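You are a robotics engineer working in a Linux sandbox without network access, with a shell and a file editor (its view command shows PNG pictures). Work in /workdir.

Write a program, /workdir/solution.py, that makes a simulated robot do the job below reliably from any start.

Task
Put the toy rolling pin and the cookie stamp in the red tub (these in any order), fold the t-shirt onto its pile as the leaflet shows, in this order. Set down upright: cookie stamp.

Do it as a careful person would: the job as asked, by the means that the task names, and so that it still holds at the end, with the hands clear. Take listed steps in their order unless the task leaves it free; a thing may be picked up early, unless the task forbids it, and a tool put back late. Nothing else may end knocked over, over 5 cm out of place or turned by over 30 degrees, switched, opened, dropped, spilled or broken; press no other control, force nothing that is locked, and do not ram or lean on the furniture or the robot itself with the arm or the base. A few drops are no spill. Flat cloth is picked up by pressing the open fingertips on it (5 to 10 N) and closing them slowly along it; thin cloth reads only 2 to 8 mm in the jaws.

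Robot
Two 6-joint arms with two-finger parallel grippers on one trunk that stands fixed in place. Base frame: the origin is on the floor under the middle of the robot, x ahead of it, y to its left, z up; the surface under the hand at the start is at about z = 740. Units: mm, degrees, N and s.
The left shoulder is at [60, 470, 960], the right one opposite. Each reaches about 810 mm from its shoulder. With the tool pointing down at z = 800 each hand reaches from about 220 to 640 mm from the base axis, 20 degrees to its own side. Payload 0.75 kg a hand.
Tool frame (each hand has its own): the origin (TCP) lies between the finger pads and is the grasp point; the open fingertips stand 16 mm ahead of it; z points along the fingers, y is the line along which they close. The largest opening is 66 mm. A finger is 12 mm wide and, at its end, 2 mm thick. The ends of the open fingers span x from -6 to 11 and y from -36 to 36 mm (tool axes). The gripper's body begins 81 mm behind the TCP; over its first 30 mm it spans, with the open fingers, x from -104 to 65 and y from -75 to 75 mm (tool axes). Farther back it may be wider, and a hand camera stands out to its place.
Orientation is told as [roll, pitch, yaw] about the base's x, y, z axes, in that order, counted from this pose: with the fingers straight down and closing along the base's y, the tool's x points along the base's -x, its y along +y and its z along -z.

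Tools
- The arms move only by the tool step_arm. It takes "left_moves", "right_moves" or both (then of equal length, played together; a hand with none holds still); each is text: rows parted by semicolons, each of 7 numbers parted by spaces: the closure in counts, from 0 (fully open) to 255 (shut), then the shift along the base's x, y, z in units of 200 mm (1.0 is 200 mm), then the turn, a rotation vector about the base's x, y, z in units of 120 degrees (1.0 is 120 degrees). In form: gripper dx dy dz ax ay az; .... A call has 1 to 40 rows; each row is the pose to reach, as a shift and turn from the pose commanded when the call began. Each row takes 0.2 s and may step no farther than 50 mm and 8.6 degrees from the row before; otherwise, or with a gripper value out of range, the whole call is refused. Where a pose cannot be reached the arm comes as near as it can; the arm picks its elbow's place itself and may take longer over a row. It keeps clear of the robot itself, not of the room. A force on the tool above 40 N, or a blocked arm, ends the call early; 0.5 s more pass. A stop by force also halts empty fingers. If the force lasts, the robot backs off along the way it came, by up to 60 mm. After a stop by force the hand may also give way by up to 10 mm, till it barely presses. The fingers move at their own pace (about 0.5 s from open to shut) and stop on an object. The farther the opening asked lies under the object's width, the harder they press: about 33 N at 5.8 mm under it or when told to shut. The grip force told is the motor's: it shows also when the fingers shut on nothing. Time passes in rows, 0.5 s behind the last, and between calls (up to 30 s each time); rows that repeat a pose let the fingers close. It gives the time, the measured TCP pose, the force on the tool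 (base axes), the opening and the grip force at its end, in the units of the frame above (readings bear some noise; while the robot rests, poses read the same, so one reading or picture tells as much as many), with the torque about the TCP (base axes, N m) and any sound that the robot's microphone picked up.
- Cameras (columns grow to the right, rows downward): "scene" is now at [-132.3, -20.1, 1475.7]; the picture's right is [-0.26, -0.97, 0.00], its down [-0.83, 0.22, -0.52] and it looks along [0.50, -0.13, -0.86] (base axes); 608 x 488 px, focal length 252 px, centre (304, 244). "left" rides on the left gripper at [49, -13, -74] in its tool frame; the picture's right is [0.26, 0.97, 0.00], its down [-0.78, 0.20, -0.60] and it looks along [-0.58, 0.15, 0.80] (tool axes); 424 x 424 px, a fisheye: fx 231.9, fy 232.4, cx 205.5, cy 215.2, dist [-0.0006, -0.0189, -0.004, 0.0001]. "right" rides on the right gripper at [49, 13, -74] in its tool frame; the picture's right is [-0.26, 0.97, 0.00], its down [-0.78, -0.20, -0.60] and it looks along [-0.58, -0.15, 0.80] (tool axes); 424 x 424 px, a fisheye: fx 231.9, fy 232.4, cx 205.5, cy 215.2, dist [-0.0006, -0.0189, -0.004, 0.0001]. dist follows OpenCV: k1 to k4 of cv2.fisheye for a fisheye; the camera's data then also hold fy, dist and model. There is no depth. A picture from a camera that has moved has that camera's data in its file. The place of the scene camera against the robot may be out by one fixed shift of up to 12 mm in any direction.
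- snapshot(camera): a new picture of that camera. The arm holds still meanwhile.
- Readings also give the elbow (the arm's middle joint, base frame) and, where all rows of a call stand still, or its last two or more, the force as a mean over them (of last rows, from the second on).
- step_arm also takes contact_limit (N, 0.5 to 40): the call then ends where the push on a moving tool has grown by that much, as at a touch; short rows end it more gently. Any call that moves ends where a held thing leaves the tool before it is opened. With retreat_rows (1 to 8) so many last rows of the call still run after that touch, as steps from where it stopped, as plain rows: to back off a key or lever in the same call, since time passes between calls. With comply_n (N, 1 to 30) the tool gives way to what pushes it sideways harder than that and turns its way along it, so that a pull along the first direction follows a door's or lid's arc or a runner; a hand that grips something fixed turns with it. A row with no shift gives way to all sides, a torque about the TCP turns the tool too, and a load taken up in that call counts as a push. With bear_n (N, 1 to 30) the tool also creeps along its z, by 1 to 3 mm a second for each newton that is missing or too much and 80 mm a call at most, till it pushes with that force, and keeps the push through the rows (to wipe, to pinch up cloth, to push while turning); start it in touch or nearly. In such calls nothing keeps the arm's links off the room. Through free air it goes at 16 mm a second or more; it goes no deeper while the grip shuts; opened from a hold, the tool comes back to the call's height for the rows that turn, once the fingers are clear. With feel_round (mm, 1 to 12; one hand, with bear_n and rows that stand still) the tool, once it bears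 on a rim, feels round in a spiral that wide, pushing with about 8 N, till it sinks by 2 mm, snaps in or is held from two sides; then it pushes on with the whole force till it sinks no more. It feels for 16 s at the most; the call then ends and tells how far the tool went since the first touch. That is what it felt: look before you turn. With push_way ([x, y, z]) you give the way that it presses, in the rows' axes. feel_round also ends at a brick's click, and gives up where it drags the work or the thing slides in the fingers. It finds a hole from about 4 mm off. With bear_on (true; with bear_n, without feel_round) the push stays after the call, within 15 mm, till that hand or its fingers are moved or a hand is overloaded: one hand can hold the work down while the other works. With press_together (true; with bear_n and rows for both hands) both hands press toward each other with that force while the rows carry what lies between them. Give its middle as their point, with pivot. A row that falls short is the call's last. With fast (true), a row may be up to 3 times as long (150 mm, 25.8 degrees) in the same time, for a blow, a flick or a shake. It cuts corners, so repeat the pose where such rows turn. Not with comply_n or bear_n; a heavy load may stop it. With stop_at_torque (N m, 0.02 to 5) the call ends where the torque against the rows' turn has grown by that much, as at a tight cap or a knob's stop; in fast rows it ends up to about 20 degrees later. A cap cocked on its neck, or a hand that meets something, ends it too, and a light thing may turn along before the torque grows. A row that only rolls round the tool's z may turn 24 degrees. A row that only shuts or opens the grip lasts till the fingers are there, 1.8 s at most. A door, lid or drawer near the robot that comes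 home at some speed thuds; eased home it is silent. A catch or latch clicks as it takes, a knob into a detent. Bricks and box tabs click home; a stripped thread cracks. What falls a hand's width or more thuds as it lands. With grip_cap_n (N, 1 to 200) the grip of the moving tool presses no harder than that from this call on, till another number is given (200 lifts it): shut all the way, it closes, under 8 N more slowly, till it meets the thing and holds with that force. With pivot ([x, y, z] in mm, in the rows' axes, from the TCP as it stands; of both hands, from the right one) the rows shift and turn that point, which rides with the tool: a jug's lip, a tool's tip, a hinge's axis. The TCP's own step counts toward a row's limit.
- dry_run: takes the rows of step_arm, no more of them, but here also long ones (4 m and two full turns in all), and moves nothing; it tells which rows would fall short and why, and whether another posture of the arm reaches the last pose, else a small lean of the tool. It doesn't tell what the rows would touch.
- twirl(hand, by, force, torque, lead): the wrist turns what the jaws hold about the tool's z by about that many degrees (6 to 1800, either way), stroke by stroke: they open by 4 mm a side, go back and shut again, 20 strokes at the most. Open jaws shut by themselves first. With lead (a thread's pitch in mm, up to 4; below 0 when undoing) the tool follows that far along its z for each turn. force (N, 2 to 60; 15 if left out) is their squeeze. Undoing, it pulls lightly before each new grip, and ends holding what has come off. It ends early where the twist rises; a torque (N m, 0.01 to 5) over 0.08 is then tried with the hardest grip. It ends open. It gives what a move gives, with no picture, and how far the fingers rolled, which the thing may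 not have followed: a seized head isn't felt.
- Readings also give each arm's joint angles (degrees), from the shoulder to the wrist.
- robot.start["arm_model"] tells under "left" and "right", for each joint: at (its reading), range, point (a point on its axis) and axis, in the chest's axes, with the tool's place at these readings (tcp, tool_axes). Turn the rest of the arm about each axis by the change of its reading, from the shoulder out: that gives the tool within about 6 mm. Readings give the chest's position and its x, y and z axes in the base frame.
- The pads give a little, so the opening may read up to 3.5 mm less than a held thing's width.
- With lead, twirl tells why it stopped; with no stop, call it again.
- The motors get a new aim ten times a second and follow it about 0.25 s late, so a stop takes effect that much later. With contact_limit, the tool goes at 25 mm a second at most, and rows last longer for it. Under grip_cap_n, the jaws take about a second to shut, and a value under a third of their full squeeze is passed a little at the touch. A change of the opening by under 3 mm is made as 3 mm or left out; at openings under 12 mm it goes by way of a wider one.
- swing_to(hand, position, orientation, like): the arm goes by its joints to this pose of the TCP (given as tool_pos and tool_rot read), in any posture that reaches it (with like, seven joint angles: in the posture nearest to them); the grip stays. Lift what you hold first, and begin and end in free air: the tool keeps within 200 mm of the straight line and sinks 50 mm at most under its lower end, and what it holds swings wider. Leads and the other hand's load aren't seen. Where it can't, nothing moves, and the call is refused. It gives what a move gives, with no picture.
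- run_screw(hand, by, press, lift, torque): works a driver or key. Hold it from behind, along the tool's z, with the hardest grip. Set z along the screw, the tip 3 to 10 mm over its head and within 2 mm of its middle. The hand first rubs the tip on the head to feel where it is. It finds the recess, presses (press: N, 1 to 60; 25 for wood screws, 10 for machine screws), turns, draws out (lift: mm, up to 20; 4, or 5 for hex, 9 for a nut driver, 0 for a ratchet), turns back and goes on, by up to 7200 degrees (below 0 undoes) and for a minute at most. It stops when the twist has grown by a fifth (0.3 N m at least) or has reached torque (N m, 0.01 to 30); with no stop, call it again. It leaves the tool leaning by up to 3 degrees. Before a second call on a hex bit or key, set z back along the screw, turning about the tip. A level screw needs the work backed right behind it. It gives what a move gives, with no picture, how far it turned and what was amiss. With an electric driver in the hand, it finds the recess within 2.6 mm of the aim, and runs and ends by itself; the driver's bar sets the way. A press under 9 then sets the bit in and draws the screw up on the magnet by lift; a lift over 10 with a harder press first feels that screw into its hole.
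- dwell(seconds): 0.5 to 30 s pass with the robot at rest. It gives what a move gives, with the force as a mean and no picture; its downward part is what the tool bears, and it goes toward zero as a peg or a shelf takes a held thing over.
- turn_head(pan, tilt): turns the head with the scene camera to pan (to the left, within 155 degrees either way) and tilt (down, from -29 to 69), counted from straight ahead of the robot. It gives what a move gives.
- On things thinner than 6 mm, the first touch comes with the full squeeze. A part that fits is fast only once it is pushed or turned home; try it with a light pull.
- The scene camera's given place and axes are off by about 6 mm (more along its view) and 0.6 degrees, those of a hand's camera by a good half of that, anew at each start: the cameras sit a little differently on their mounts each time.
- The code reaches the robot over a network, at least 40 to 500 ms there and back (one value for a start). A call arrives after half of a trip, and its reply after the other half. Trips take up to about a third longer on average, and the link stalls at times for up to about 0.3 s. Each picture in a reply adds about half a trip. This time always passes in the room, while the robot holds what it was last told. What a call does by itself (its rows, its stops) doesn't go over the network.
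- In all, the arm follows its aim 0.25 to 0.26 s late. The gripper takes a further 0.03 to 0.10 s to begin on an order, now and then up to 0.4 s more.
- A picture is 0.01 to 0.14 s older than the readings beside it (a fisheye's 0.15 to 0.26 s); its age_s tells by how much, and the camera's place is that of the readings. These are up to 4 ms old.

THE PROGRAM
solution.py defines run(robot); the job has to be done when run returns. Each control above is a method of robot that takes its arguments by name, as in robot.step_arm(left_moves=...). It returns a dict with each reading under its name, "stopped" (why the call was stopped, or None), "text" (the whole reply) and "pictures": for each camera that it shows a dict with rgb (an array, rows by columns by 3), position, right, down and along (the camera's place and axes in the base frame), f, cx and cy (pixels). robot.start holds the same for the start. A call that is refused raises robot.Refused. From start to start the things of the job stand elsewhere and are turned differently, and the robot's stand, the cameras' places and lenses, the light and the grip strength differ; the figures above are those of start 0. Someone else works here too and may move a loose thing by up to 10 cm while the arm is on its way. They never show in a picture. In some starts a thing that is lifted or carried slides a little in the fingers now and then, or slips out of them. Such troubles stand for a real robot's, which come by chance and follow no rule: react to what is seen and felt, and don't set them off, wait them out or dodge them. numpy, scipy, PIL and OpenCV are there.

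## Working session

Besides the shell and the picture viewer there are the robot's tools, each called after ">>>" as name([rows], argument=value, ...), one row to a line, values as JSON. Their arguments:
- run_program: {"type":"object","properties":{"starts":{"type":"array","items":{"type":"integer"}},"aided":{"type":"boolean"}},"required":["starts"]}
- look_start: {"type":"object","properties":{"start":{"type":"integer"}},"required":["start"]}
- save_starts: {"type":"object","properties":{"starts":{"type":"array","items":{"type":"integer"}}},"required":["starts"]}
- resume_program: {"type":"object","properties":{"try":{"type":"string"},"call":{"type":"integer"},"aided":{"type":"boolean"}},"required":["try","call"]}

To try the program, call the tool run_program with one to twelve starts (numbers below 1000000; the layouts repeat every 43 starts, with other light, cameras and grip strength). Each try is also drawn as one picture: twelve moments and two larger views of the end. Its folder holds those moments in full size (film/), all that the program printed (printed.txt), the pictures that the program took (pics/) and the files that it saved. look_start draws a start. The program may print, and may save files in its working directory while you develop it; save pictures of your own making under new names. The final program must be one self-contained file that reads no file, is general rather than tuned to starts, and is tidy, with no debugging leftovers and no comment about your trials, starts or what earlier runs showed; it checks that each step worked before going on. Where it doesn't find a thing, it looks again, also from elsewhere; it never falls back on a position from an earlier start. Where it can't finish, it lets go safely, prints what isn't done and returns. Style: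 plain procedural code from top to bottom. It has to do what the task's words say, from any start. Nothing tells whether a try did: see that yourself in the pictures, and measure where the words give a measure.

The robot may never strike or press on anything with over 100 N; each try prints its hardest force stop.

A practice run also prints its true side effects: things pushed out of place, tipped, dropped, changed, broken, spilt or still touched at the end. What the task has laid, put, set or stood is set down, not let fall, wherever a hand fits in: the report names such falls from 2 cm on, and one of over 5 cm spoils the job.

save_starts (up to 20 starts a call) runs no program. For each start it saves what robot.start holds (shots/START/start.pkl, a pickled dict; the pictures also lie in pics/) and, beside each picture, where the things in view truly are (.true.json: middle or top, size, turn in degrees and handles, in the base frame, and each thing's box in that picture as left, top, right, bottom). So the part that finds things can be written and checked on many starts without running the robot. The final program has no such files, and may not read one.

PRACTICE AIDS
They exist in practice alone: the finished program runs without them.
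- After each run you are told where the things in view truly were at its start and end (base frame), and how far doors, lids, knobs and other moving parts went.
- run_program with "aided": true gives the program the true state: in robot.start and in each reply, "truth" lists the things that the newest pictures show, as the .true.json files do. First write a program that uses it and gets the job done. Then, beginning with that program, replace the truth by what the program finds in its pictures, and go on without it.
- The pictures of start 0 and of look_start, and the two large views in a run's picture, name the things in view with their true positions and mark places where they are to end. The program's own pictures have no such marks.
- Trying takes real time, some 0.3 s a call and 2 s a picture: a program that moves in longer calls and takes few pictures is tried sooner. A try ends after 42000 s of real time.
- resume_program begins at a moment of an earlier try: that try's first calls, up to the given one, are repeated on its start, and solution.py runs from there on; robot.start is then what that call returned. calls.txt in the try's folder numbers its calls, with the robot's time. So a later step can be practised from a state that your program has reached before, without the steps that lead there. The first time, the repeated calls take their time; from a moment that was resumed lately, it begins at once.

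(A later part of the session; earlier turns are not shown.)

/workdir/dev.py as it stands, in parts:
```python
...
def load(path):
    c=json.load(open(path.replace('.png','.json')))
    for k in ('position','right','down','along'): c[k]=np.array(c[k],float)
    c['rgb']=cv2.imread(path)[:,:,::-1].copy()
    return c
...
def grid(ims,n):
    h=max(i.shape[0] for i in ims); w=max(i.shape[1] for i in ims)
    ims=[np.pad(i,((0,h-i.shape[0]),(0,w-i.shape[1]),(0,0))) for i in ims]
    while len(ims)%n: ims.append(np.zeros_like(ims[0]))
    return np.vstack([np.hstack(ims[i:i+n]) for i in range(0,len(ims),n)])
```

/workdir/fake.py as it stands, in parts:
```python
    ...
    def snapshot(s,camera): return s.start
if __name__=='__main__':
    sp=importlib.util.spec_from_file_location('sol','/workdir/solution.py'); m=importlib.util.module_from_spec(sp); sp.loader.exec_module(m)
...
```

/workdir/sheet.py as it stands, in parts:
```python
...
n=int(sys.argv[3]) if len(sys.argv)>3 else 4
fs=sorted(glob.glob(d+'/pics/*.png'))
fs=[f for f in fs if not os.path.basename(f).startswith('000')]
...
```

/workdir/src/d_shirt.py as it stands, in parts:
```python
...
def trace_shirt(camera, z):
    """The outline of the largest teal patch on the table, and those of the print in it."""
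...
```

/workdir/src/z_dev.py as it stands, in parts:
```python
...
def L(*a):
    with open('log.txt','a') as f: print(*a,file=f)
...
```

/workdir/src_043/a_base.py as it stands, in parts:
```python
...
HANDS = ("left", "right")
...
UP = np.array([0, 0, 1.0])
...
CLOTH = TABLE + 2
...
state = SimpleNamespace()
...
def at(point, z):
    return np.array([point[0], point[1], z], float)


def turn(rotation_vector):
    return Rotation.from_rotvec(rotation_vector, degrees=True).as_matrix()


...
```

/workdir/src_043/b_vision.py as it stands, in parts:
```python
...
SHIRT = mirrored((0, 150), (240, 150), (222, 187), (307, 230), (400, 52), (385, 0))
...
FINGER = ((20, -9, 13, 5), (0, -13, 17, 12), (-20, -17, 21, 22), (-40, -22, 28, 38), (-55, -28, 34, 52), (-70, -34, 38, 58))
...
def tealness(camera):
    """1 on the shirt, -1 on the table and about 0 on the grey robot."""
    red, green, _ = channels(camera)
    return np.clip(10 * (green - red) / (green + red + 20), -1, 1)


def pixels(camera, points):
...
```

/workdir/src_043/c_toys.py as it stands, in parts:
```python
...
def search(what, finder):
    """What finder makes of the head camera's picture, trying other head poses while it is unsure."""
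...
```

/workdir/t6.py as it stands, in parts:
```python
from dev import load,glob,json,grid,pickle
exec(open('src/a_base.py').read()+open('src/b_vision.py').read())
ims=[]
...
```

```bash
cd /workdir; cat src/z_dev.py; cat mk.sh h.sh g.sh ed.py; ls; ls q; ls -d */ | head -30; ls tries | tail -30
```

```text
# ================================================================ development harness
import os, time, traceback
def L(*a):
    with open('log.txt','a') as f: print(*a,file=f)
def I(x):
    if isinstance(x,dict): return {k[0]:I(v) for k,v in x.items()}
    if isinstance(x,str): return x
    return np.round(np.asarray(x,float)).astype(int).tolist()
def J(*a): return ' '.join(str(I(x)) for x in a).replace(', ',',').replace("'",'')
def note(*a): L('  N',J(*a))
D=SimpleNamespace(n=0,T={},t0=time.time(),m=0,ims=[])
def caller():
    return '<'.join([f.name for f in traceback.extract_stack()[::-1] if f.name not in ('caller','step_arm','play','move','go','<module>','run','<lambda>','match','snapshot','look','wrapper') and 'solution' in f.filename or f.filename=='<string>' and f.name!='<module>'][:2])
class Logged:
    def __init__(s,r): s.r=r; s.start=r.start; s.Refused=r.Refused
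    def keep(s,r):
        D.n+=1
        for t in r.get('truth',[]): D.T[t['name']]=t
        return r
    def snapshot(s,**k): return s.keep(s.r.snapshot(**k))
    def turn_head(s,**k): L('head',k); return s.keep(s.r.turn_head(**k))
    def step_arm(s,**k):
        r=s.keep(s.r.step_arm(**k)); old=state.reply; state.reply=r
        for h in HANDS:
            if h+'_moves' in k: L(f"#{D.n} {r['time_s']:.0f} [{time.time()-D.t0:.0f}] {caller()} {h[0]}",J(state.pose[h][:6],'e',read_pose(h)[:3]-here(h),'F',r[h+'_wrist_force']),'w',gap(h),J('q',r[h+'_joint angles']),'!! '+r['stopped'] if r['stopped'] else '')
        for l in r['text'].split('\n'):
            if l and not any(l.startswith(k) for k in ('time_s','left_','right_','chest','head','right joints','left joints','stopped','stops so')): L('  !>',l)
        return r
_match=match
def match(camera,image,shape,place,yaw,shift,twist,radius,blur=4):
    m=_match(camera,image,shape,place,yaw,shift,twist,radius,blur); D.m+=1
    L(f'  M{D.m} #{D.n}',caller(),J(m.place,m.yaw,'d',(m.place-place)[:2]),'fit %.2f'%m.fit)
    g=radius*1.15/100; im=np.stack([plan_view(camera,np.ascontiguousarray(camera['rgb'][...,c]),m.place,100,g) for c in(2,1,0)],-1)
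    k=silhouette(camera,shape,m.place,m.yaw,100,g); im[plan_view(camera,camera['clear'],m.place,100,g)<.5]//=2; im[cv2.dilate(k,np.ones((3,3)))>k]=(255,0,255); im[98:103,100]=im[100,98:103]=255; im=im[::-1,::-1].copy()
    cv2.putText(im,f'M{D.m} {m.fit:.2f}',(2,12),0,.45,(0,255,255),1); D.ims.append(im)
    ims=D.ims+[im*0]*(-len(D.ims)%9); cv2.imwrite('matches.png',np.vstack([np.hstack(ims[i:i+9]) for i in range(0,len(ims),9)]))
    return m
def joints(h,s):
    p,R=tool_frame(s); w=p-200*R[:,2]-SHOULDER[h]; az=heading(w); (_,e1,_),r=arm_angles(h,s); e1=np.radians(e1)
    f=w-306*(np.cos(e1)*unit(az)+np.sin(e1)*UP); f/=np.linalg.norm(f)
    n=unit(az+90); m=np.cross(f,R[:,2]); q6=np.degrees(np.arctan2(np.linalg.norm(m),f@R[:,2])); m/=np.linalg.norm(m)
    q5=np.degrees(np.arctan2(np.cross(n,m)@f,n@m)); q7=np.degrees(np.arctan2(np.cross(m,R[:,1])@R[:,2],m@R[:,1]))
    return az,78.8-np.degrees(e1),q5,q6,q7,r
_play=play
def play(poses,*a):
    for h,ps in poses.items():
        q=np.array([joints(h,s) for s in ps]); bad=(np.abs(q[:,4])>168)|(q[:,3]<10)|(q[:,3]>122)|(q[:,5]<130)|(np.abs(q[:,2])>100)
        if bad.any(): L('  ! wrist',caller(),h,J(q[bad.argmax()],ps[bad.argmax()]))
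        sl=[slack(h,s) for s in ps]
        if min(sl)<-4: L('  ! short',caller(),h,J(min(sl),ps[np.argmin(sl)]))
    n=len(ps); ds=[apart(*[poses[h][i] if h in poses else state.pose[h] for h in HANDS]) for i in range(n)]; i=np.argmin([d.min() for d in ds])
    if ds[i].min()<160: L('  ! near',caller(),i,n,J(ds[i].min(),np.unravel_index(ds[i].argmin(),(3,3))))
    return _play(poses,*a)
def shirt_truth(tag):
    t=D.T.get('teal t-shirt',{}); L('  T',tag,D.n,J(*[x for k in('top_z','corners','own_corners','neck') if k in t for x in(k[:3],t[k])]))
def view(tag,z=742,yaw=15):
    park('left','right'); o=trace_shirt(look('scene'),z+3).points; p=at((o.min(0)+o.max(0))/2,z)
    go('right',at(p+25*unit(yaw),z+270),yaw,-6*unit(yaw),66,step=48); c=look('right'); shirt_truth(tag)
    im=np.stack([plan_view(c,np.ascontiguousarray(c['rgb'][...,k]),p+6*UP,240,1.) for k in(2,1,0)],-1)[::-1,::-1][(20 if tag=='1' else 95):(461 if tag=='1' else 386),95:386].copy()
    im[20::50,::5]=255; im[::5,45::50]=255; cv2.imwrite(f'view_{tag}.png',im); park('right')
def side_view(tag):
    c=look('scene'); u,v=[int(x) for x in pixels(c,here('right')-90*UP)]; im=np.pad(c['rgb'][...,::-1],((60,60),(60,60),(0,0)))[v:v+120,u:u+120]
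    cv2.imwrite(f'view_{tag}.png',cv2.resize(im,None,fx=2.5,fy=2.5,interpolation=cv2.INTER_CUBIC))
def pile_truth(tag):
    L('  P',tag,D.n,*[J(t['centre'],t['yaw']+90) for n,t in sorted(D.T.items()) if n.startswith('folded')])
def first():
    global TUBP; TUBP=put_toys_in_tub(); s=find_flat_shirt(); front=s.point(0,0)[0]; s=slide_within_reach(s); fold_sides_in(s,front,TUBP); view('1',yaw=90)
def grade(pile):
    o=trace_shirt(look('scene'),PILE_TOP+14).points; q=(o-pile.place)@turn(pile.yaw*UP); st=[q[abs(q[:,0]-u)<12,1] for u in(-70,-25,25,65)]
    L('  G',J('u',[q[:,0].min(),q[:,0].max()],'l',[s.max() if len(s) else 0 for s in st],'r',[s.min() if len(s) else 0 for s in st]))
    y,t=D.T.get('folded yellow t-shirt'),D.T.get('teal t-shirt')
    if y: f=lambda p:((np.array(p)-y['centre'])@turn((y['yaw']+90)*UP))[...,:2]; L('  G',J('cor',f(t['corners']),'hem',f(t['own_corners'][:2]),'neck',f(t['neck']),'top',t['top_z']))
def second():
    global HOME,PL,STRIP
    STRIP=measure_folded(CLOTH+10); HOME=find_pile(); pile_truth('home'); PL=fetch_pile(HOME,STRIP); pile_truth('work'); L('  B',D.n,J(state.bias))
def third(**k):
    P.update(k); fold_onto_pile(measure_folded(CLOTH+10),PL); view('4',795); grade(PL)
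def again(bias,**k):
    global PL; state.bias=np.array([*bias,0.]); wake(); PL=find_pile((380,-260),80); third(**k)
def fourth():
    return_pile(PL,HOME); pile_truth('back')
def ALL(**k): P.update(k); first(); second(); third(); fourth()
def wake():
    for h in HANDS:
        if state.pose[h][6]<12: state.pose[h][6]=0
    move({h:[way(here(h)+UP*25),way(here(h))] for h in HANDS})
def run(robot):
    begin(Logged(robot)); L(os.getcwd())
    for f in sorted(os.listdir('/workdir/q')):
        try: os.rename('/workdir/q/'+f,'/workdir/q_'+f); code=open('/workdir/q_'+f).read(); os.remove('/workdir/q_'+f); break
        except OSError: pass
    else: code=open('/workdir/default_job.txt').read()
    L('JOB',code)
    try: exec(code,globals())
    except Trouble as e: L('TROUBLE',e); print('TROUBLE',e)
    except Exception: L('TROUBLE',traceback.format_exc()); print(traceback.format_exc()[-400:])
def links(h,s):
    p,R=tool_frame(s); (az,e1,_),r=arm_angles(h,s); e1=np.radians(e1)
    return [SHOULDER[h],SHOULDER[h]+306*(np.cos(e1)*unit(az)+np.sin(e1)*UP),p-200*R[:,2],p-90*R[:,2]]
def apart(l,r):
    t=np.linspace(0,1,16)[:,None]; A,B=links('left',l),links('right',r)
    return np.array([[np.linalg.norm((A[i]+t*(A[i+1]-A[i]))[:,None]-(B[j]+t*(B[j+1]-B[j])),axis=2).min() for j in range(3)] for i in range(3)])
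def cams(tag,names=('right','left','scene')):
    ims=[]
    for n in names:
        c=look(n); im=c['rgb'][...,::-1]
        if n=='scene':
            u,v=[int(x) for x in pixels(c,here('right')-90*UP)]; im=cv2.resize(np.pad(im,((70,70),(70,70),(0,0)))[v:v+140,u:u+140],(300,300),interpolation=cv2.INTER_CUBIC)
        else: im=cv2.resize(im[::-1,::-1],(300,300),interpolation=cv2.INTER_AREA)
        ims.append(im)
    cv2.imwrite(f'cam_{tag}.png',np.vstack(ims))
def plan(tag,c=None,z=748):
    c=c or look('scene'); im=np.stack([plan_view(c,np.ascontiguousarray(c['rgb'][...,k]),at((500,-70),z),150,1.8) for k in(2,1,0)],-1)[::-1,::-1][:,50:251].copy(); cv2.imwrite(f'view_{tag}.png',im)
def profile(pile,tag='5',side=90):
    n=unit(pile.yaw+side); go('right',at(pile.place-170*n,900),pile.yaw+side,10*n,66,step=48); go('right',at(pile.place-150*n,800),None,46*n); c=look('right')
    u,z=np.meshgrid(np.arange(-125,126,1.)*np.sign(side),np.arange(850,729,-1.)); pts=at(pile.place-30*n,0)+u[...,None]*unit(pile.yaw)+z[...,None]*UP
    a,b=pixels(c,pts); cv2.imwrite(f'view_{tag}.png',cv2.remap(c['rgb'][...,::-1].copy(),a.astype(np.float32),b.astype(np.float32),cv2.INTER_CUBIC)); go('right',at(pile.place-170*n,900),None,10*n); park('right')
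_carry=carry
def carry(ways,step):
    _carry(ways,step)
    if 'fold_sides_in' in caller() and here('left')[2]>1040 and state.robot.start.get('truth') is not None:
        look('scene'); t=D.T.get('teal t-shirt',{}); l=here('left'); R=turn(heading(here('right')-l)*UP); L('  N hang',J((np.array(t['own_corners'])-at(l,740))@R))
#!/bin/bash
cd /workdir
cat src/[a-e]_*.py > solution.py
[ "$1" = final ] || cat src/z_dev.py >> solution.py
python3 -m py_compile solution.py
#!/bin/bash
for d in runs/$1; do echo -n "== ${d#runs/} "; grep -E '^  (N held|N folded|N bent|G|P home|P back) |^  !>|!!|TROUBLE|pinch<fold_onto' $d/log.txt | sed -E 's/ \[[0-9]+\] / /; s/ q \[.*\]//; s/^  //; s/<\w+//; s/ \[[-0-9,]+\] e .* w / /; s/^#[0-9]+ [0-9]+ pinch //; s/^G //; s/N folded (\S+ \S+).*/W \1/; s/N held \S+ (\S+ \S+).*/h \1/; s/^P (.)\w+ [0-9]+ \S+ \S+ \[(.*),770\]/\1 \2/; s/ cor .* hem/ hem/; s/^cor .* hem/hem/' | grep -vE '^[lr] [45][0-9]\.|! near' | awk '/^W/{if(n++)next}{print}' | tr '\n' ' ' | cut -c1-${W:-400}; echo; done | grep .
#!/bin/bash
for d in runs/$1; do echo -n "== ${d#runs/} "; grep -E '^JOB|^  (N folded|G) |^  !>|!!|TROUBLE|pinch<fold_onto' $d/log.txt | sed -E 's/ \[[0-9]+\] / /; s/ q \[.*\]//; s/^  //; s/<\w+//; s/ \[[-0-9,]+\] e .* w / /; s/^#[0-9]+ [0-9]+ pinch //; s/^G //; s/^JOB //; s/N folded (\S+ \S+).*/W \1/' | grep -vE '^[lr] 4[0-9]\.' | uniq | tr '\n' ' ' | cut -c1-${W:-400}; echo; done
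def sub(p,*pairs):
    p='/workdir/src/'+p; s=open(p).read()
    for a,b in zip(pairs[::2],pairs[1::2]):
        assert s.count(a)==1,(a,s.count(a)); s=s.replace(a,b)
    open(p,'w').write(s)
def between(p,a,b,new):
    p='/workdir/src/'+p; s=open(p).read(); i=s.index(a); j=s.index(b,i) if b else len(s)
    open(p,'w').write(s[:i]+new+s[j:])
__pycache__
cal.py
cal2.py
d_shirt_L.py.bak
default_job.txt
dev.py
e1.py
e2.py
e3.py
e4.py
e5.py
e6.py
ed.py
fake.py
fk.py
g.sh
h.sh
job.py
k1.txt
lg.sh
lib.py
lib_old.py
mk.sh
multi.py
pics
q
runs
sheet.py
shots
solution.py
src
src_027
src_043
st.py
stage.py
start0
strips.py
t1.py
t2.py
t3.py
t4.py
t5.py
t6.py
tab.py
tiles.py
v
views.py
__pycache__/
pics/
q/
runs/
shots/
src/
src_027/
src_043/
start0/
v/ls: cannot access 'tries': No such file or directory
```

```bash
cd /workdir; ls runs | cut -c1-3 | uniq -c | tail -22 | tr '\n' ' '; echo; grep -h TROUBLE runs/0[34]*/log.txt | sort | uniq -c; for d in runs/043* runs/045*; do echo -n "${d#runs/} "; grep -E 'pinch<fold_sides_in r' $d/log.txt | sed -E 's/^#[0-9]+ [0-9]+ \[[0-9]+\] pinch<fold_sides_in r //; s/ q .*//' | grep -vE 'w [45][0-9]\.' | tr '\n' '|'; echo; done
```

```text
     12 024      12 025       1 026      12 027       1 028       1 029      12 030       1 031       1 032       1 033       1 034       1 035      12 036       1 037       1 038       1 039       1 040       1 041       1 042      12 043       1 044      12 045 
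      1 TROUBLE Traceback (most recent call last):
      4 TROUBLE the pile could not be brought within reach of both hands
      2 TROUBLE the pile is not back in its place
      2 TROUBLE the t-shirt could not be pinched
043_start0 [594,-123,739,11,18,3] e [2,3,5] F [-6,-6,6] w 3.8|
043_start1 [588,-4,739,41,29,25] e [5,3,7] F [-8,-7,5] w 2.8|
043_start10 [597,-74,739,15,25,7] e [6,8,6] F [4,3,4] w 3.8|
043_start11 [600,-65,736,19,30,10] e [6,5,8] F [2,1,4] w 3.6|
043_start13 [588,-118,740,11,16,3] e [2,6,6] F [12,10,8] w 2.3|[588,-118,733,11,16,3] e [4,7,12] F [-7,-4,8] w 3.7|
043_start15 [617,-45,738,26,30,15] e [4,5,9] F [-11,-8,4] w 4.1|
043_start16 [578,-95,738,14,16,4] e [5,7,6] F [9,8,9] w 3.8|
043_start19 [582,-91,739,17,19,6] e [2,3,5] F [5,4,6] w 4.0|
043_start21 [618,-101,738,11,26,5] e [8,4,7] F [1,0,6] w 4.2|
043_start26 [608,-44,740,26,32,16] e [4,7,7] F [-11,-9,3] w 2.0|[608,-44,737,26,32,16] e [2,5,9] F [1,2,5] w 2.0|[608,-44,733,26,32,16] e [2,8,13] F [4,4,8] w 2.4|
043_start3 [611,-62,736,21,28,11] e [7,6,8] F [-3,-4,4] w 3.9|
043_start9 [591,-6,739,40,29,25] e [5,7,8] F [9,7,2] w 2.3|[591,-6,736,40,29,25] e [1,4,10] F [-7,-6,6] w 2.7|
045_start0 [598,-126,737,11,16,3] e [3,3,6] F [1,-1,7] w 3.8|
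045_start1 [586,-5,736,41,28,24] e [6,5,10] F [4,3,5] w 3.4|
045_start10 [596,-75,738,14,25,6] e [6,9,7] F [-8,-5,5] w 3.5|
045_start11 [602,-62,737,19,31,11] e [6,4,7] F [7,7,3] w 3.6|
045_start13 [590,-120,735,10,16,3] e [1,8,11] F [6,6,7] w 3.2|
045_start15 [616,-46,739,26,30,15] e [4,3,8] F [-10,-9,3] w 3.8|
045_start16 [579,-92,739,14,15,4] e [1,5,5] F [-12,-10,5] w 3.6|
045_start19 [581,-90,738,17,18,5] e [4,3,6] F [6,4,6] w 4.3|
045_start21 [617,-101,736,10,27,5] e [9,5,9] F [-7,-6,7] w 4.0|
045_start26 [607,-44,738,26,30,15] e [5,6,8] F [-2,-1,4] w 2.0|[598,-45,737,26,30,15] e [1,6,8] F [-3,-2,5] w 0.0|[589,-45,735,26,30,15] e [2,9,11] F [0,2,8] w 1.6|
045_start3 [613,-63,735,21,28,11] e [4,4,9] F [-11,-9,3] w 2.3|[604,-63,733,21,28,11] e [5,6,11] F [7,5,8] w 4.8|
045_start9 [591,-6,737,41,28,24] e [4,7,10] F [-2,-3,5] w 2.3|[582,-6,735,41,28,24] e [0,6,12] F [-10,-8,6] w 2.7|
```

```bash
cd /workdir; d=$(ls -d runs/045*26*); echo $d; grep -nE 'fold_sides_in' $d/log.txt | sed -E 's/ \[[0-9]+\] / /' | cut -c1-190 | head -40; cat views.py strips.py tiles.py
```

```text
runs/045_start26
51:#37 64 hover<fold_sides_in l [308,-79,784,6,12,1] e [-3,0,3] F [-5,16,-1] w 41.6 q [70,62,0,37,-11,78,77] 
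52:  M24 #38 hover<fold_sides_in [315,-95,745] 1 d [7,-16] fit 0.93
54:#40 70 pinch<fold_sides_in l [315,-95,741,6,14,-2] e [0,-3,3] F [-6,15,4] w 3.2 q [70,67,0,36,-12,69,79] 
56:  M25 #42 flat_shirt<fold_sides_in [608,-183,743] 4 d [10,-5] fit 0.88
57:#43 76 hover<fold_sides_in r [621,-55,808,26,30,15] e [-4,-5,-8] F [-11,-8,2] w 39.2 q [38,60,0,46,-10,44,18] 
58:  M26 #44 hover<fold_sides_in [607,-44,745] -6 d [-15,11] fit 0.92
60:#46 81 pinch<fold_sides_in r [607,-44,738,26,30,15] e [5,6,8] F [-2,-1,4] w 2.0 q [40,67,0,42,-13,38,22] 
61:#47 83 pinch<fold_sides_in r [598,-45,766,26,30,15] e [4,2,2] F [13,11,-4] w 44.0 q [41,62,0,48,-14,39,23] 
63:#49 87 pinch<fold_sides_in r [598,-45,737,26,30,15] e [1,6,8] F [-3,-2,5] w 0.0 q [41,64,0,49,-15,35,24] 
64:#50 89 pinch<fold_sides_in r [589,-45,766,26,30,15] e [-1,0,2] F [11,10,-4] w 47.6 q [42,59,0,54,-15,36,25] 
66:#52 93 pinch<fold_sides_in r [589,-45,735,26,30,15] e [2,9,11] F [0,2,8] w 1.6 q [42,62,0,53,-16,32,26] 
79:#61 120 let_go<fold_sides_in l [310,109,875,-18,9,-23] e [0,0,1] F [1,0,-5] w 26.0 q [52,10,0,116,15,32,22] 
80:#61 120 let_go<fold_sides_in r [587,0,875,3,33,28] e [2,1,-2] F [11,10,-2] w 26.4 q [42,51,0,52,-2,34,40] 
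"python3 views.py cols glob... (S=scale)"
import sys,os
from dev import *
fs=[f for g in sys.argv[2:] for f in sorted(glob.glob('runs/'+g))]; ims=[]; S=float(os.environ.get('S',1))
for f in fs:
    im=cv2.imread(f)
    if '/pics/' in f and 'scene' not in f: im=im[::-1,::-1].copy()
    if os.environ.get('C'): c=int(os.environ['C']); im=im[:,c:-c].copy()
    if S!=1: im=cv2.resize(im,None,fx=S,fy=S,interpolation=cv2.INTER_AREA)
    cv2.putText(im,f[5:].replace('start','').replace('view_','').replace('.png','').replace('pics/',''),(2,14),0,.5,(0,255,255),1); ims.append(im)
cv2.imwrite('v/a.png',grid(ims,int(sys.argv[1])))
import sys,glob,re,json,numpy as np
for d in sorted(glob.glob('runs/'+sys.argv[1])):
    t=open(d+'/log.txt').read()
    m=re.search(r'  T 1 \d+ top (\d+) cor (\S+) own (\S+) nec (\S+)',t)
    if not m: continue
    c,o,n=[np.array(json.loads(x),float)[...,:2] for x in m.groups()[1:]]
    f=re.search(r'N folded (\S+) (\d+) (\d+) (\S+)',t); yaw=np.radians(float(f[1])); R=np.array([[np.cos(yaw),-np.sin(yaw)],[np.sin(yaw),np.cos(yaw)]])
    mid=c.mean(0); g=lambda p:np.round((p-mid)@R).astype(int).tolist()
    w=re.findall(r'pinch<fold_sides_in (\w).* w (\S+)',t)
    print(d[5:],'w',f[2],'yaw',f[1],'top',m[1],'cor',g(c),'own',g(o),'neck',g(n),' '.join(a+b for a,b in w if float(b)<20))
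"python3 tiles.py RUNGLOB pattern [cols]: match tiles whose log line has pattern"
import sys,re,glob,cv2,numpy as np
ims=[]
for d in sorted(glob.glob('runs/'+sys.argv[1])):
    try: sh=cv2.imread(d+'/matches.png'); lines=open(d+'/log.txt').read().split('\n')
    except OSError: continue
    for l in lines:
        m=re.match(r'  M(\d+) ',l)
        if m and re.search(sys.argv[2],l):
            i=int(m[1])-1; t=sh[i//9*201:i//9*201+201,i%9*201:i%9*201+201].copy()
            cv2.putText(t,d.split('start')[1]+' '+re.search(r' d (\S+)',l)[1],(2,196),0,.45,(0,255,255),1); ims.append(t)
c=int(sys.argv[3]) if len(sys.argv)>3 else 8
ims+=[ims[0]*0]*(-len(ims)%c); cv2.imwrite('v/a.png',np.vstack([np.hstack(ims[i:i+c]) for i in range(0,len(ims),c)]))
```

```bash
cd /workdir; cat dev.py; ls runs/045_start26 runs/045_start26/pics | head -90 | tr '\n' ' '; cat runs/045_start26/pics/$(ls runs/045_start26/pics | grep json | sed -n 16p); sed -n 38,50p runs/045_start26/calls.txt | cut -c1-150; nproc
```

```text
import json,pickle,glob,os,numpy as np,cv2
def load(path):
    c=json.load(open(path.replace('.png','.json')))
    for k in ('position','right','down','along'): c[k]=np.array(c[k],float)
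    c['rgb']=cv2.imread(path)[:,:,::-1].copy()
    return c
def project(c,P):
    d=np.asarray(P,float)-c['position']
    x,y,z=d@c['right'],d@c['down'],d@c['along']
    if c.get('model')=='fisheye':
        r=np.hypot(x,y)+1e-9; t=np.arctan2(r,z); k=c['dist']
        td=t*(1+k[0]*t**2+k[1]*t**4+k[2]*t**6+k[3]*t**8)
        td=np.where(t>1.4,9,td)
        return np.stack([c['cx']+c['f']*td*x/r,c['cy']+c['fy']*td*y/r],-1)
    z=np.maximum(z,1)
    return np.stack([c['cx']+c['f']*x/z,c['cy']+c['f']*y/z],-1)
def top(c,z=742,x0=150,x1=850,y0=-800,y1=400,s=1.0,grid=True):
    X,Y=np.meshgrid(np.arange(x1,x0,-s),np.arange(y1,y0,-s),indexing='ij')
    uv=project(c,np.stack([X,Y,np.full_like(X,z)],-1)).astype(np.float32)
    im=cv2.remap(c['rgb'],uv[...,0],uv[...,1],cv2.INTER_CUBIC)[:,:,::-1].copy()
    if grid:
        o=im.copy()
        for x in range(int(np.ceil(x0/100))*100,int(x1),100):
            r=int((x1-x)/s); cv2.line(o,(0,r),(im.shape[1],r),(255,255,255),1); cv2.putText(im,str(x),(0,r-2),0,.4,(0,255,255),1)
        for y in range(int(np.ceil(y0/100))*100,int(y1),100):
            r=int((y1-y)/s); cv2.line(o,(r,0),(r,im.shape[0]),(255,255,255),1); cv2.putText(im,str(y),(r+2,12),0,.4,(0,255,255),1)
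        im=cv2.addWeighted(im,.8,o,.2,0)
    return im
def grid(ims,n):
    h=max(i.shape[0] for i in ims); w=max(i.shape[1] for i in ims)
    ims=[np.pad(i,((0,h-i.shape[0]),(0,w-i.shape[1]),(0,0))) for i in ims]
    while len(ims)%n: ims.append(np.zeros_like(ims[0]))
    return np.vstack([np.hstack(ims[i:i+n]) for i in range(0,len(ims),n)])
runs/045_start26: calls.txt film film.png log.txt matches.png pics printed.txt solution.py view_1.png view_4.png  runs/045_start26/pics: 000_left.json 000_left.png 000_right.json 000_right.png 000_scene.json 000_scene.png 002_scene.json 002_scene.png 004_left.json 004_left.png 007_scene.json 007_scene.png 009_left.json 009_left.png 014_left.json 014_left.png 021_scene.json 021_scene.png 023_left.json 023_left.png 026_scene.json 026_scene.png 028_left.json 028_left.png 034_left.json 034_left.png 040_scene.json 040_scene.png 042_left.json 042_left.png 045_scene.json 045_scene.png 047_left.json 047_left.png 052_scene.json 052_scene.png 054_right.json 054_right.png 068_scene.json 068_scene.png 071_scene.json 071_scene.png 074_scene.json 074_scene.png 077_scene.json 077_scene.png 081_scene.json 081_scene.png 083_right.json 083_right.png 086_scene.json 086_scene.png 087_scene.json 087_scene.png 093_scene.json 093_scene.png 099_scene.json 099_scene.png 105_scene.json 105_scene.png 106_scene.json 106_scene.png 108_left.json 108_left.png 109_right.json 109_right.png 124_scene.json 124_scene.png 126_right.json 126_right.png 128_scene.json 128_scene.png 129_scene.json 129_scene.png 135_scene.json 135_scene.png 141_scene.json {"position": [-120.0, 0.4, 1486.5], "right": [0.0043, -1.0, 0.0], "down": [-0.7798, -0.0033, -0.626], "along": [0.626, 0.0027, -0.7798], "f": 238.6, "cx": 304.0, "cy": 244.0, "age_s": 0.039}38 64.6 s snapshot
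39 67.3 s step_arm
40 69.7 s step_arm
41 71.0 s step_arm
42 71.2 s snapshot
43 75.9 s step_arm
44 76.1 s snapshot
45 78.7 s step_arm
46 81.0 s step_arm
47 83.2 s step_arm
48 84.5 s step_arm
49 86.9 s step_arm
50 89.0 s step_arm
2
```

```bash
cd /workdir; cat > reg.py <<'EOF'
import re,sys
from dev import *
exec(open('src/a_base.py').read()); exec(open('src/b_vision.py').read())
def register(camera, outline, pivot):
    image = tealness(camera)
    ring = np.vstack([np.linspace(a, b, int(np.linalg.norm(b - a) / 5) + 2)[1:-1] for a, b in zip(outline, np.roll(outline, -1, 0))])
    tang = np.vstack([np.tile((b-a)/np.linalg.norm(b-a),(int(np.linalg.norm(b - a) / 5),1)) for a, b in zip(outline, np.roll(outline, -1, 0))])
    def seen(p, pts): return np.stack(pixels(camera, pivot + (pts - pivot) @ turn(p[:3]).T + p[3:]), 1)
    p = np.zeros(6)
    for rng in (30, 24, 18, 12, 8, 6, 4, 4):
        uv = seen(p, ring); t = seen(p, ring + tang) - uv; L=np.linalg.norm(t,axis=1); n = np.c_[t[:, 1], -t[:, 0]] / L[:, None]
        s = np.arange(-rng, rng + 1.); g = (uv[:, None] + s[:, None] * n[:, None]).astype(np.float32)
        prof = cv2.remap(image, g[..., 0], g[..., 1], cv2.INTER_LINEAR); cl = cv2.remap(camera['clear'], g[..., 0], g[..., 1], cv2.INTER_LINEAR) > .99
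        d = (prof[:, :-2] - prof[:, 2:]) * SIGN * (cl[:, :-2] & cl[:, 2:]); k = d.argmax(1); st = d.max(1)
        win=np.abs(np.arange(d.shape[1])-k[:,None])<=2; dd=np.maximum(d,0)*win; off=(dd*s[1:-1]).sum(1)/(dd.sum(1)+1e-9)
        J = np.stack([((seen(p + .1 * e, ring) - uv) * n).sum(1) / .1 for e in np.eye(6)], 1)
        w0 = (st > .45) * np.minimum(L,1.0); dp=np.zeros(6)
        prior = 1 / np.array([4, 4, 6, 15, 15, 6.]) * 4
        for _ in range(4):
            w = w0 / (1 + ((off - J @ dp) / (rng / 3)) ** 2)
            dp = np.linalg.solve(J.T @ (J * w[:, None]) + np.diag(prior**2), J.T @ (w * off) - prior**2 * p)
        p = p + dp
    return p, uv, np.sqrt((w*(off-J@dp)**2).sum()/w.sum()), w0.sum()
SIGN=1
def hand_frame(c,hand):
    s=1 if hand=='left' else -1
    A=np.array([[.26*s,.97,0],[-.78,.2*s,-.6],[-.58,.15*s,.8]]); B=np.array([c['right'],c['down'],c['along']])
    U,_,V=np.linalg.svd(B.T@A); R=U@V; return c['position']-R@[49,-13*s,-74],R
def clear(c,hand,g=40):
    hidden=np.zeros(c['rgb'].shape[:2],np.uint8); tcp,axes=hand_frame(c,hand)
    for side in -1,1:
        sections=[[(x,side*(g/2+y),z) for x in (b,f) for y in (-3,th)] for z,b,f,th in FINGER]
        for a,b in zip(sections,sections[1:]): cv2.fillConvexPoly(hidden,cv2.convexHull(np.stack(pixels(c,tcp+np.array(a+b)@axes.T),1).astype(np.int32)),1)
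    hidden|=cv2.dilate((cv2.blur(c['rgb'].max(2),(5,5))<14).astype(np.uint8),np.ones((15,15))); c['clear']=np.pad(1.-hidden[3:-3,3:-3],3).astype(np.float32)
if __name__=='__main__':
  ims=[]; hand=sys.argv[2]
  for d in sorted(glob.glob('runs/'+sys.argv[1])):
    t=open(d+'/log.txt').read()
    ms=re.findall(r'M\d+ #\d+ hover<fold_sides_in (\S+) (\S+) d (\S+)',t)
    if len(ms)<2: continue
    m=ms[hand=='right']; pl=np.array(json.loads(m[0]),float)
    fs=sorted(glob.glob(d+'/pics/*.png')); i=[k for k,f in enumerate(fs) if 'right' in f and '000_' not in f][0]; f=fs[i if hand=='right' else i-2]
    yaw=float(re.findall(r'flat_shirt<fold_sides_in \S+ (\S+)',t)[0])
    c=load(f); clear(c,hand); tcp,R=hand_frame(c,hand); tips=tcp+16*R[:,2]
    o=at(pl,743)+(SHIRT[0]-at((357,76) if hand=='right' else (20,74),0))@turn(yaw*UP).T
    SIGN=-1 if cv2.contourArea(o[:,:2].astype(np.float32),True)>0 else 1
    p,uv,res,n=register(c,o,tips); Q=turn(p[:3]); ey=Q.T@R[:,1]
    tgt=tips+(at(pl,743)-tips)@Q.T+p[3:]; nz=Q@UP
    w=re.findall(r'pinch<fold_sides_in '+hand[0]+r'.* w (\S+)',t)
    print(d[5:].replace('start',''),'rot',np.round(p[:3],1),'roll %.1f read %.1f'%(np.degrees(ey[2]),np.degrees(R[2,1])),'tgt',np.round(tgt-at(pl,743)).astype(int),'res %.1f n %d'%(res,n),[float(x) for x in w if float(x)<20])
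    im=c['rgb'][...,::-1].copy()
    for u in uv.astype(int): cv2.circle(im,(int(u[0]),int(u[1])),1,(255,0,255),-1)
    im=cv2.resize(im,(280,280),interpolation=cv2.INTER_AREA); cv2.putText(im,d[5:].replace('start',''),(2,12),0,.5,(0,255,255)); ims.append(im)
  cv2.imwrite('v/a.png',grid(ims[:8],4))
EOF
python3 reg.py '045*' right
```

```text
045_0 rot [-0.5 -0.4  1.2] roll 0.2 read -0.3 tgt [ 3  0 -2] res 1.1 n 51 [3.8]
045_1 rot [0.6 1.4 3.1] roll -1.7 read -0.3 tgt [0 1 2] res 1.0 n 65 [3.4]
045_10 rot [1.2 0.5 1.4] roll -1.7 read -0.4 tgt [ 3  0 -2] res 1.0 n 65 [3.5]
045_11 rot [ 0.8 -0.2  5.4] roll -1.1 read -0.3 tgt [ 4  0 -3] res 1.0 n 61 [3.6]
045_13 rot [ 2.9  0.2 -1.2] roll -3.3 read -0.4 tgt [ 5 -2 -4] res 1.2 n 54 [3.2]
045_15 rot [-0.6 -0.6  4.2] roll 0.5 read -0.3 tgt [ 4  2 -2] res 0.9 n 67 [3.8]
045_16 rot [0.7 0.2 0.4] roll -1.0 read -0.3 tgt [ 2  0 -1] res 1.0 n 61 [3.6]
045_19 rot [-0.3  0.1  1.9] roll -0.0 read -0.3 tgt [ 3 -1 -1] res 1.1 n 58 [4.3]
045_21 rot [-0.6  0.1  8.2] roll -0.1 read -0.7 tgt [ 5  1 -2] res 0.8 n 66 [4.0]
045_26 rot [ 2.8  1.2 -1.9] roll -3.3 read -0.3 tgt [ 4  2 -2] res 0.9 n 66 [2.0, 0.0, 1.6]
045_3 rot [-0.3  0.3  4.9] roll -0.2 read -0.4 tgt [ 4  2 -2] res 1.0 n 65 [2.3, 4.8]
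045_9 rot [1.6 1.1 1.6] roll -2.0 read -0.2 tgt [2 1 0] res 1.0 n 67 [2.3, 2.7]/workdir/reg.py:7: RuntimeWarning: invalid value encountered in divide
  tang = np.vstack([np.tile((b-a)/np.linalg.norm(b-a),(int(np.linalg.norm(b - a) / 5),1)) for a, b in zip(outline, np.roll(outline, -1, 0))])
```

View /workdir/v/a.png

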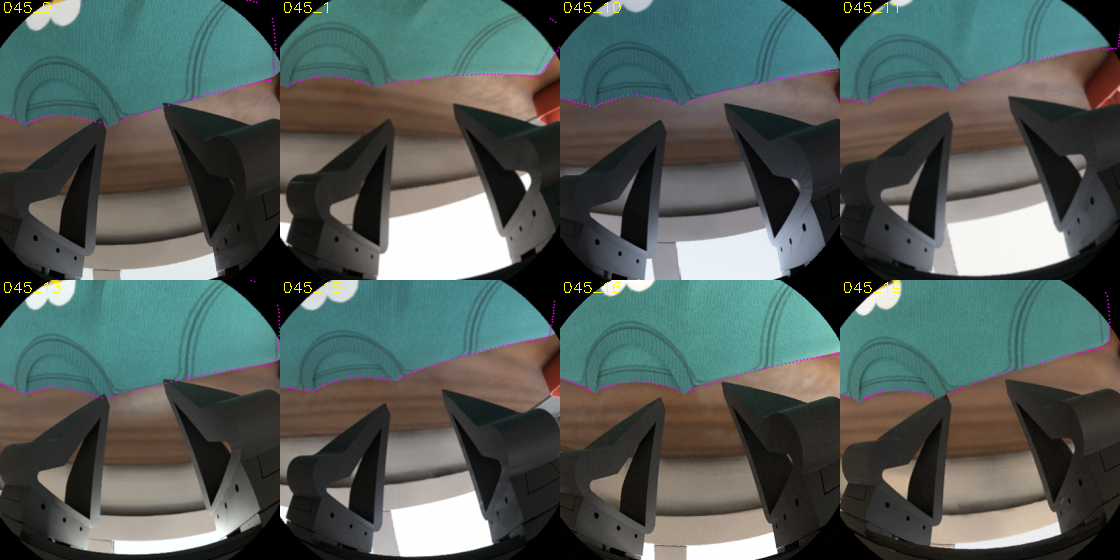

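```bash
cd /workdir; cat > reg2.py <<'EOF'
import reg,warnings; warnings.simplefilter('ignore')
from reg import *
ims=[]
for d in sorted(glob.glob('runs/'+sys.argv[1])):
    t=open(d+'/log.txt').read()
    m=re.search(r'M\d+ #\d+ flat_shirt<(?:search|find_flat_shirt)\S* (\S+) (\S+)',t); pl=np.array(json.loads(m[1]),float); yaw=float(m[2])
    o=at(pl,743)+(SHIRT[0]-at((200,0),0))@turn(yaw*UP).T
    ms=re.findall(r'M\d+ #\d+ hover<fold_sides_in (\S+) (\S+) d (\S+)',t); yaw2=float(re.findall(r'flat_shirt<fold_sides_in \S+ (\S+)',t)[0])
    fs=sorted(glob.glob(d+'/pics/*.png')); i=[k for k,f in enumerate(fs) if 'right' in f and '000_' not in f][0]
    y1=float(re.findall(r'M\d+ #\d+ flat_shirt<(?:search|find_flat_shirt)\S* \S+ (\S+)',t)[-1])
    o1=at(json.loads(ms[0][0]),743)+(SHIRT[0]-at((20,74),0))@turn(y1*UP).T
    o2=at(json.loads(ms[1][0]),743)+(SHIRT[0]-at((357,76),0))@turn(yaw2*UP).T
    print(d[5:].replace('start',''),end=' ')
    for hand,f,oo in (('left',d+'/pics/000_left.png',o),('left',fs[i-2],o1),('right',d+'/pics/000_right.png',o),('right',fs[i],o2)):
        c=load(f); clear(c,hand,66 if '000_' in f else 40); tcp,R=hand_frame(c,hand)
        reg.SIGN=-1 if cv2.contourArea(oo[:,:2].astype(np.float32),True)>0 else 1
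        p,uv,res,n=register(c,oo,tcp+16*R[:,2]); print(hand[0],np.round(-p[:3]@R,1).tolist(),'%.1f'%res,end=' |')
    print([float(x) for x in re.findall(r'pinch<fold_sides_in .* w (\S+)',t) if float(x)<20],[a+x for a,x in re.findall(r'pinch<fold_onto_pile (.).* w (\S+)',t) if float(x)<20])
EOF
grep -m3 flat_shirt runs/045_start0/log.txt; python3 reg2.py '045*' | tr -d "'" | sed 's/, /,/g'
```

```text
  M23 #36 flat_shirt<search [500,-222,743] 6 d [0,-72] fit 0.85
  M25 #42 flat_shirt<search [441,-158,743] -8 d [-60,-18] fit 0.83
  M27 #48 flat_shirt<fold_sides_in [560,-239,743] -11 d [-10,-5] fit 0.88
045_0 l [-2.7,1.2,-2.1] 0.2 |l [-0.3,1.6,-1.7] 0.6 |r [-3.8,0.6,-2.1] 0.3 |r [-0.2,0.3,1.3] 1.1 |[3.8,3.8] [l7.7,r6.1]
045_1 l [1.5,1.7,0.2] 0.6 |l [0.9,0.8,-1.3] 0.3 |r [-1.5,-2.9,1.4] 0.4 |r [2.9,-0.7,1.7] 1.0 |[3.4,3.4] [l3.7,r6.2,l6.2]
045_10 l [3.6,0.5,-2.5] 0.2 |l [1.9,1.2,-2.2] 0.4 |r [-0.7,-0.7,-1.6] 0.5 |r [1.8,-0.1,0.7] 1.0 |[4.0,3.5] [l6.5,r7.8]
045_11 l [-0.4,0.0,0.4] 0.7 |l [0.0,0.3,0.2] 0.4 |r [-2.8,-0.1,-1.5] 0.5 |r [3.4,0.5,4.2] 1.0 |[3.7,3.6] [l7.1,r4.2,r6.1]
045_13 l [-2.0,-2.4,-1.5] 0.2 |l [-1.2,-2.7,-0.9] 0.5 |r [1.6,-2.0,-2.2] 0.3 |r [2.5,0.3,-1.9] 1.2 |[3.9,3.2] [l6.7,r6.7]
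045_15 l [-1.4,1.3,0.9] 0.2 |l [-1.1,-0.4,0.8] 0.4 |r [-1.9,-0.4,0.8] 0.3 |r [1.6,0.3,4.0] 0.9 |[3.8,3.8] [l7.4,r6.1]
045_16 l [-1.5,-2.7,-0.0] 0.3 |l [-0.5,-0.5,2.7] 0.4 |r [-0.7,-1.7,-1.1] 0.3 |r [0.8,-0.1,0.2] 1.0 |[3.3,3.6] [l7.3,r6.1]
045_19 l [1.2,0.6,3.5] 0.6 |l [2.4,1.2,2.9] 0.4 |r [-2.6,1.3,-1.3] 0.4 |r [0.3,-0.1,1.9] 1.1 |[3.4,4.3] [l6.1,r6.8]
045_21 l [3.3,-0.1,-2.9] 0.4 |l [2.2,2.3,-3.0] 0.8 |r [-1.7,-0.0,4.2] 0.4 |r [3.0,-0.1,7.7] 0.8 |[3.4,4.0] [l4.2,r7.8,l3.1,l6.3]
045_26 l [0.2,3.2,1.0] 0.3 |l [-0.4,1.7,0.3] 0.4 |r [1.3,-3.3,-2.4] 0.4 |r [1.6,0.1,-3.2] 0.9 |[3.2,2.0,0.0,1.6] [l4.8,r7.2,l3.6,l6.0]
045_3 l [-1.6,1.4,-1.2] 0.3 |l [-0.7,0.2,-1.3] 0.3 |r [-4.2,0.2,-0.0] 0.5 |r [2.2,-0.3,4.4] 1.0 |[4.6,2.3,4.8] [l6.9,r4.4,r6.0]
045_9 l [1.0,0.5,-3.9] 0.5 |l [0.2,3.2,-3.5] 0.2 |r [-0.5,-2.0,-1.2] 0.3 |r [2.5,0.2,0.2] 1.0 |[3.1,2.3,2.7] [l5.9,r7.0]
```

```bash
cd /workdir; cat > reg3.py <<'EOF'
import warnings; warnings.simplefilter('ignore')
from reg import *
exec(open('src/d_shirt.py').read()); state.bias=np.zeros(3)
from scipy.ndimage import gaussian_filter1d
def resample(outline):
    closed=np.vstack([outline,outline[:1]]); gone=np.r_[0,np.cumsum(np.linalg.norm(np.diff(closed,axis=0),axis=1))]
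    pts=np.stack([np.interp(np.arange(0,gone[-1],2),gone,c) for c in closed.T],1); pts=gaussian_filter1d(pts,2,axis=0,mode='wrap')
    t=np.roll(pts,-1,0)-np.roll(pts,1,0); return pts[::2],(t/np.linalg.norm(t,axis=1)[:,None])[::2]
def register(camera, outlines, pivot, shift):
    image = tealness(camera)
    ring,tang=[np.vstack(a) for a in zip(*map(resample,outlines))]
    def seen(p, pts): return np.stack(pixels(camera, pivot + (pts - pivot) @ turn(p[:3]).T + p[3:]), 1)
    p0=np.r_[0,0,0,shift]; p = p0.copy()
    for rng in (24, 18, 12, 8, 6, 4, 4):
        uv = seen(p, ring); t = seen(p, ring + tang) - uv; L=np.linalg.norm(t,axis=1); n = np.c_[t[:, 1], -t[:, 0]] / L[:, None]
        s = np.arange(-rng, rng + 1.); g = (uv[:, None] + s[:, None] * n[:, None]).astype(np.float32)
        prof = cv2.remap(image, g[..., 0], g[..., 1], cv2.INTER_LINEAR); cl = cv2.remap(camera['clear'], g[..., 0], g[..., 1], cv2.INTER_LINEAR) > .99
        d = (prof[:, :-2] - prof[:, 2:]) * (cl[:, :-2] & cl[:, 2:]); k = d.argmax(1); st = d.max(1)
        win=np.abs(np.arange(d.shape[1])-k[:,None])<=2; dd=np.maximum(d,0)*win; off=(dd*s[1:-1]).sum(1)/(dd.sum(1)+1e-9)
        J = np.stack([((seen(p + .1 * e, ring) - uv) * n).sum(1) / .1 for e in np.eye(6)], 1)
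        w0 = (st > .45)/(1+(J[:,3:]**2).sum(1)); dp=np.zeros(6)
        prior = 1 / np.array([3, 3, 4, 10, 10, 5.]) * 2
        for _ in range(4):
            w = w0 / (1 + ((off - J @ dp) / (rng / 3)) ** 2)
            H=J.T @ (J * w[:, None]) + np.diag(prior**2); dp = np.linalg.solve(H, J.T @ (w * off) - prior**2 * (p-p0))
        p = p + dp
    return p, uv, np.sqrt((w*(off-J@dp)**2).sum()/w.sum()), np.linalg.inv(H)*4
if __name__=='__main__':
  ims=[]
  for d in sorted(glob.glob('runs/'+sys.argv[1])):
    t=open(d+'/log.txt').read(); ms=re.findall(r'M\d+ #\d+ hover<fold_onto_pile (\S+) (\S+) d (\S+)',t)
    if not ms: continue
    fs=sorted(glob.glob(d+'/pics/*.png')); i=[k for k,f in enumerate(fs) if 'left' in f][-1]; sc=load(fs[i-1]); print(d[5:].replace('start',''),end=' ')
    tr=trace_shirt(sc,CLOTH+10); bias=np.array([*json.loads(re.search(r'  B \d+ (\S+)',t)[1])[:2],0])
    for hand,f,m in zip(HANDS,fs[i:i+2],ms):
        c=load(f); clear(c,hand,44); tcp,R=hand_frame(c,hand); tips=at(tcp+16*R[:,2],745)
        os_=[o+bias for o in tr.outlines]; os_[0]=os_[0]-4*UP
        p,uv,res,C=register(c,os_,tips,np.r_[json.loads(m[2]),0]); ax=np.cross(R[:,1],UP); ey=turn(p[:3]).T@R[:,1]
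        print(hand[0],'roll %.1f +-%.1f'%(np.degrees(ey[2]),np.sqrt(ax@C[:3,:3]@ax)),np.round(p[:3],1),np.round(p[3:]).astype(int),m[2],'%.1f'%res,[float(x) for x in re.findall(r'pinch<fold_onto_pile '+hand[0]+r'.* w (\S+)',t) if float(x)<20],end=' | ')
        im=c['rgb'][...,::-1].copy()
        for u in uv.astype(int): cv2.circle(im,(int(u[0]),int(u[1])),1,(255,0,255),-1)
        im=cv2.resize(im,(280,280),interpolation=cv2.INTER_AREA); cv2.putText(im,d[5:].replace('start',''),(2,12),0,.5,(0,255,255)); ims.append(im)
    print()
  cv2.imwrite('v/a.png',grid(ims[:8],4))
EOF
python3 reg3.py '045*' | sed -E 's/\[ +/[/g; s/  +/ /g'
```

```text
045_0 l roll -0.0 +-3.0 [0.4 0.2 -1. ] [2 -3 -1] [11,-3] 2.9 [7.7] | r roll 2.4 +-1.2 [-2.1 3.1 -15.2] [-17 -6 -7] [0,-1] 1.0 [6.1] | 
045_1 l roll -1.1 +-2.9 [0.2 -0.7 -1.9] [-8 -8 1] [1,-3] 0.9 [3.7, 6.2] | r roll 1.8 +-2.7 [-0.9 2.9 -6.9] [-6 -17 -3] [10,0] 1.9 [6.2] | 
045_10 l roll -1.5 +-2.9 [-0. -0.6 -1.4] [-7 -5 1] [-2,2] 1.0 [6.5] | r roll 14.9 +-1.9 [-2.7 17.1 -3.7] [-20 7 -8] [7,1] 1.9 [7.8] | 
045_11 l roll 5.2 +-1.5 [2.7 5.4 -4.1] [-9 -12 -4] [16,-3] 1.0 [7.1] | r roll 1.9 +-2.7 [1.4 1.9 -5.5] [8 -10 0] [16,-10] 1.7 [4.2, 6.1] | 
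045_13 l roll 0.9 +-2.9 [0.8 1.1 -0.2] [0 9 -4] [14,1] 1.1 [6.7] | r roll 2.9 +-1.9 [1.6 3.2 -1.3] [7 16 3] [15,3] 1.0 [6.7] | 
045_15 l roll -2.2 +-2.7 [0. -1.7 -2.9] [-4 -12 2] [-1,-5] 1.3 [7.4] | r roll 2.9 +-2.7 [-1.6 3.7 -8. ] [-11 -18 -3] [-1,-5] 1.3 [6.1] | 
045_16 l roll -1.4 +-2.0 [1.5 0.9 0.2] [-20 -5 -3] [-13,-12] 1.8 [7.3] | r roll -1.1 +-2.9 [0.3 0. 0.3] [-4 3 0] [2,0] 1.6 [6.1] | 
045_19 l roll -1.8 +-2.8 [0.1 -1.4 -3.3] [-5 1 1] [-5,8] 1.1 [6.1] | r roll 2.3 +-1.4 [1. 2.9 -7. ] [-8 -7 0] [-5,-7] 1.1 [6.8] | 
045_21 l roll 1.8 +-1.8 [5.9 6.3 8.1] [-2 15 -5] [-3,-1] 0.9 [4.2, 3.1, 6.3] | r roll 2.6 +-2.6 [-2. 3.8 -4.5] [-22 -17 -3] [-3,-12] 1.1 [7.8] | 
045_26 l roll 1.9 +-2.0 [1.3 2.5 -4.9] [-16 -13 -2] [0,-5] 1.1 [4.8, 3.6, 6.0] | r roll 5.8 +-1.0 [-1.4 6.9 -3.9] [12 -13 -5] [15,-1] 1.1 [7.2] | 
045_3 l roll 0.6 +-2.7 [0.8 1.2 0.6] [4 4 -3] [12,-5] 2.2 [6.9] | r roll -0.2 +-2.9 [0.6 0.1 0.4] [-7 -2 1] [1,-9] 1.0 [4.4, 6.0] | 
045_9 l roll 1.4 +-2.7 [1.5 2. 1.5] [1 17 -4] [6,5] 1.2 [5.9] | r roll -0.8 +-2.9 [0.5 -0.1 1.3] [4 11 1] [3,2] 1.0 [7.0] | 
```

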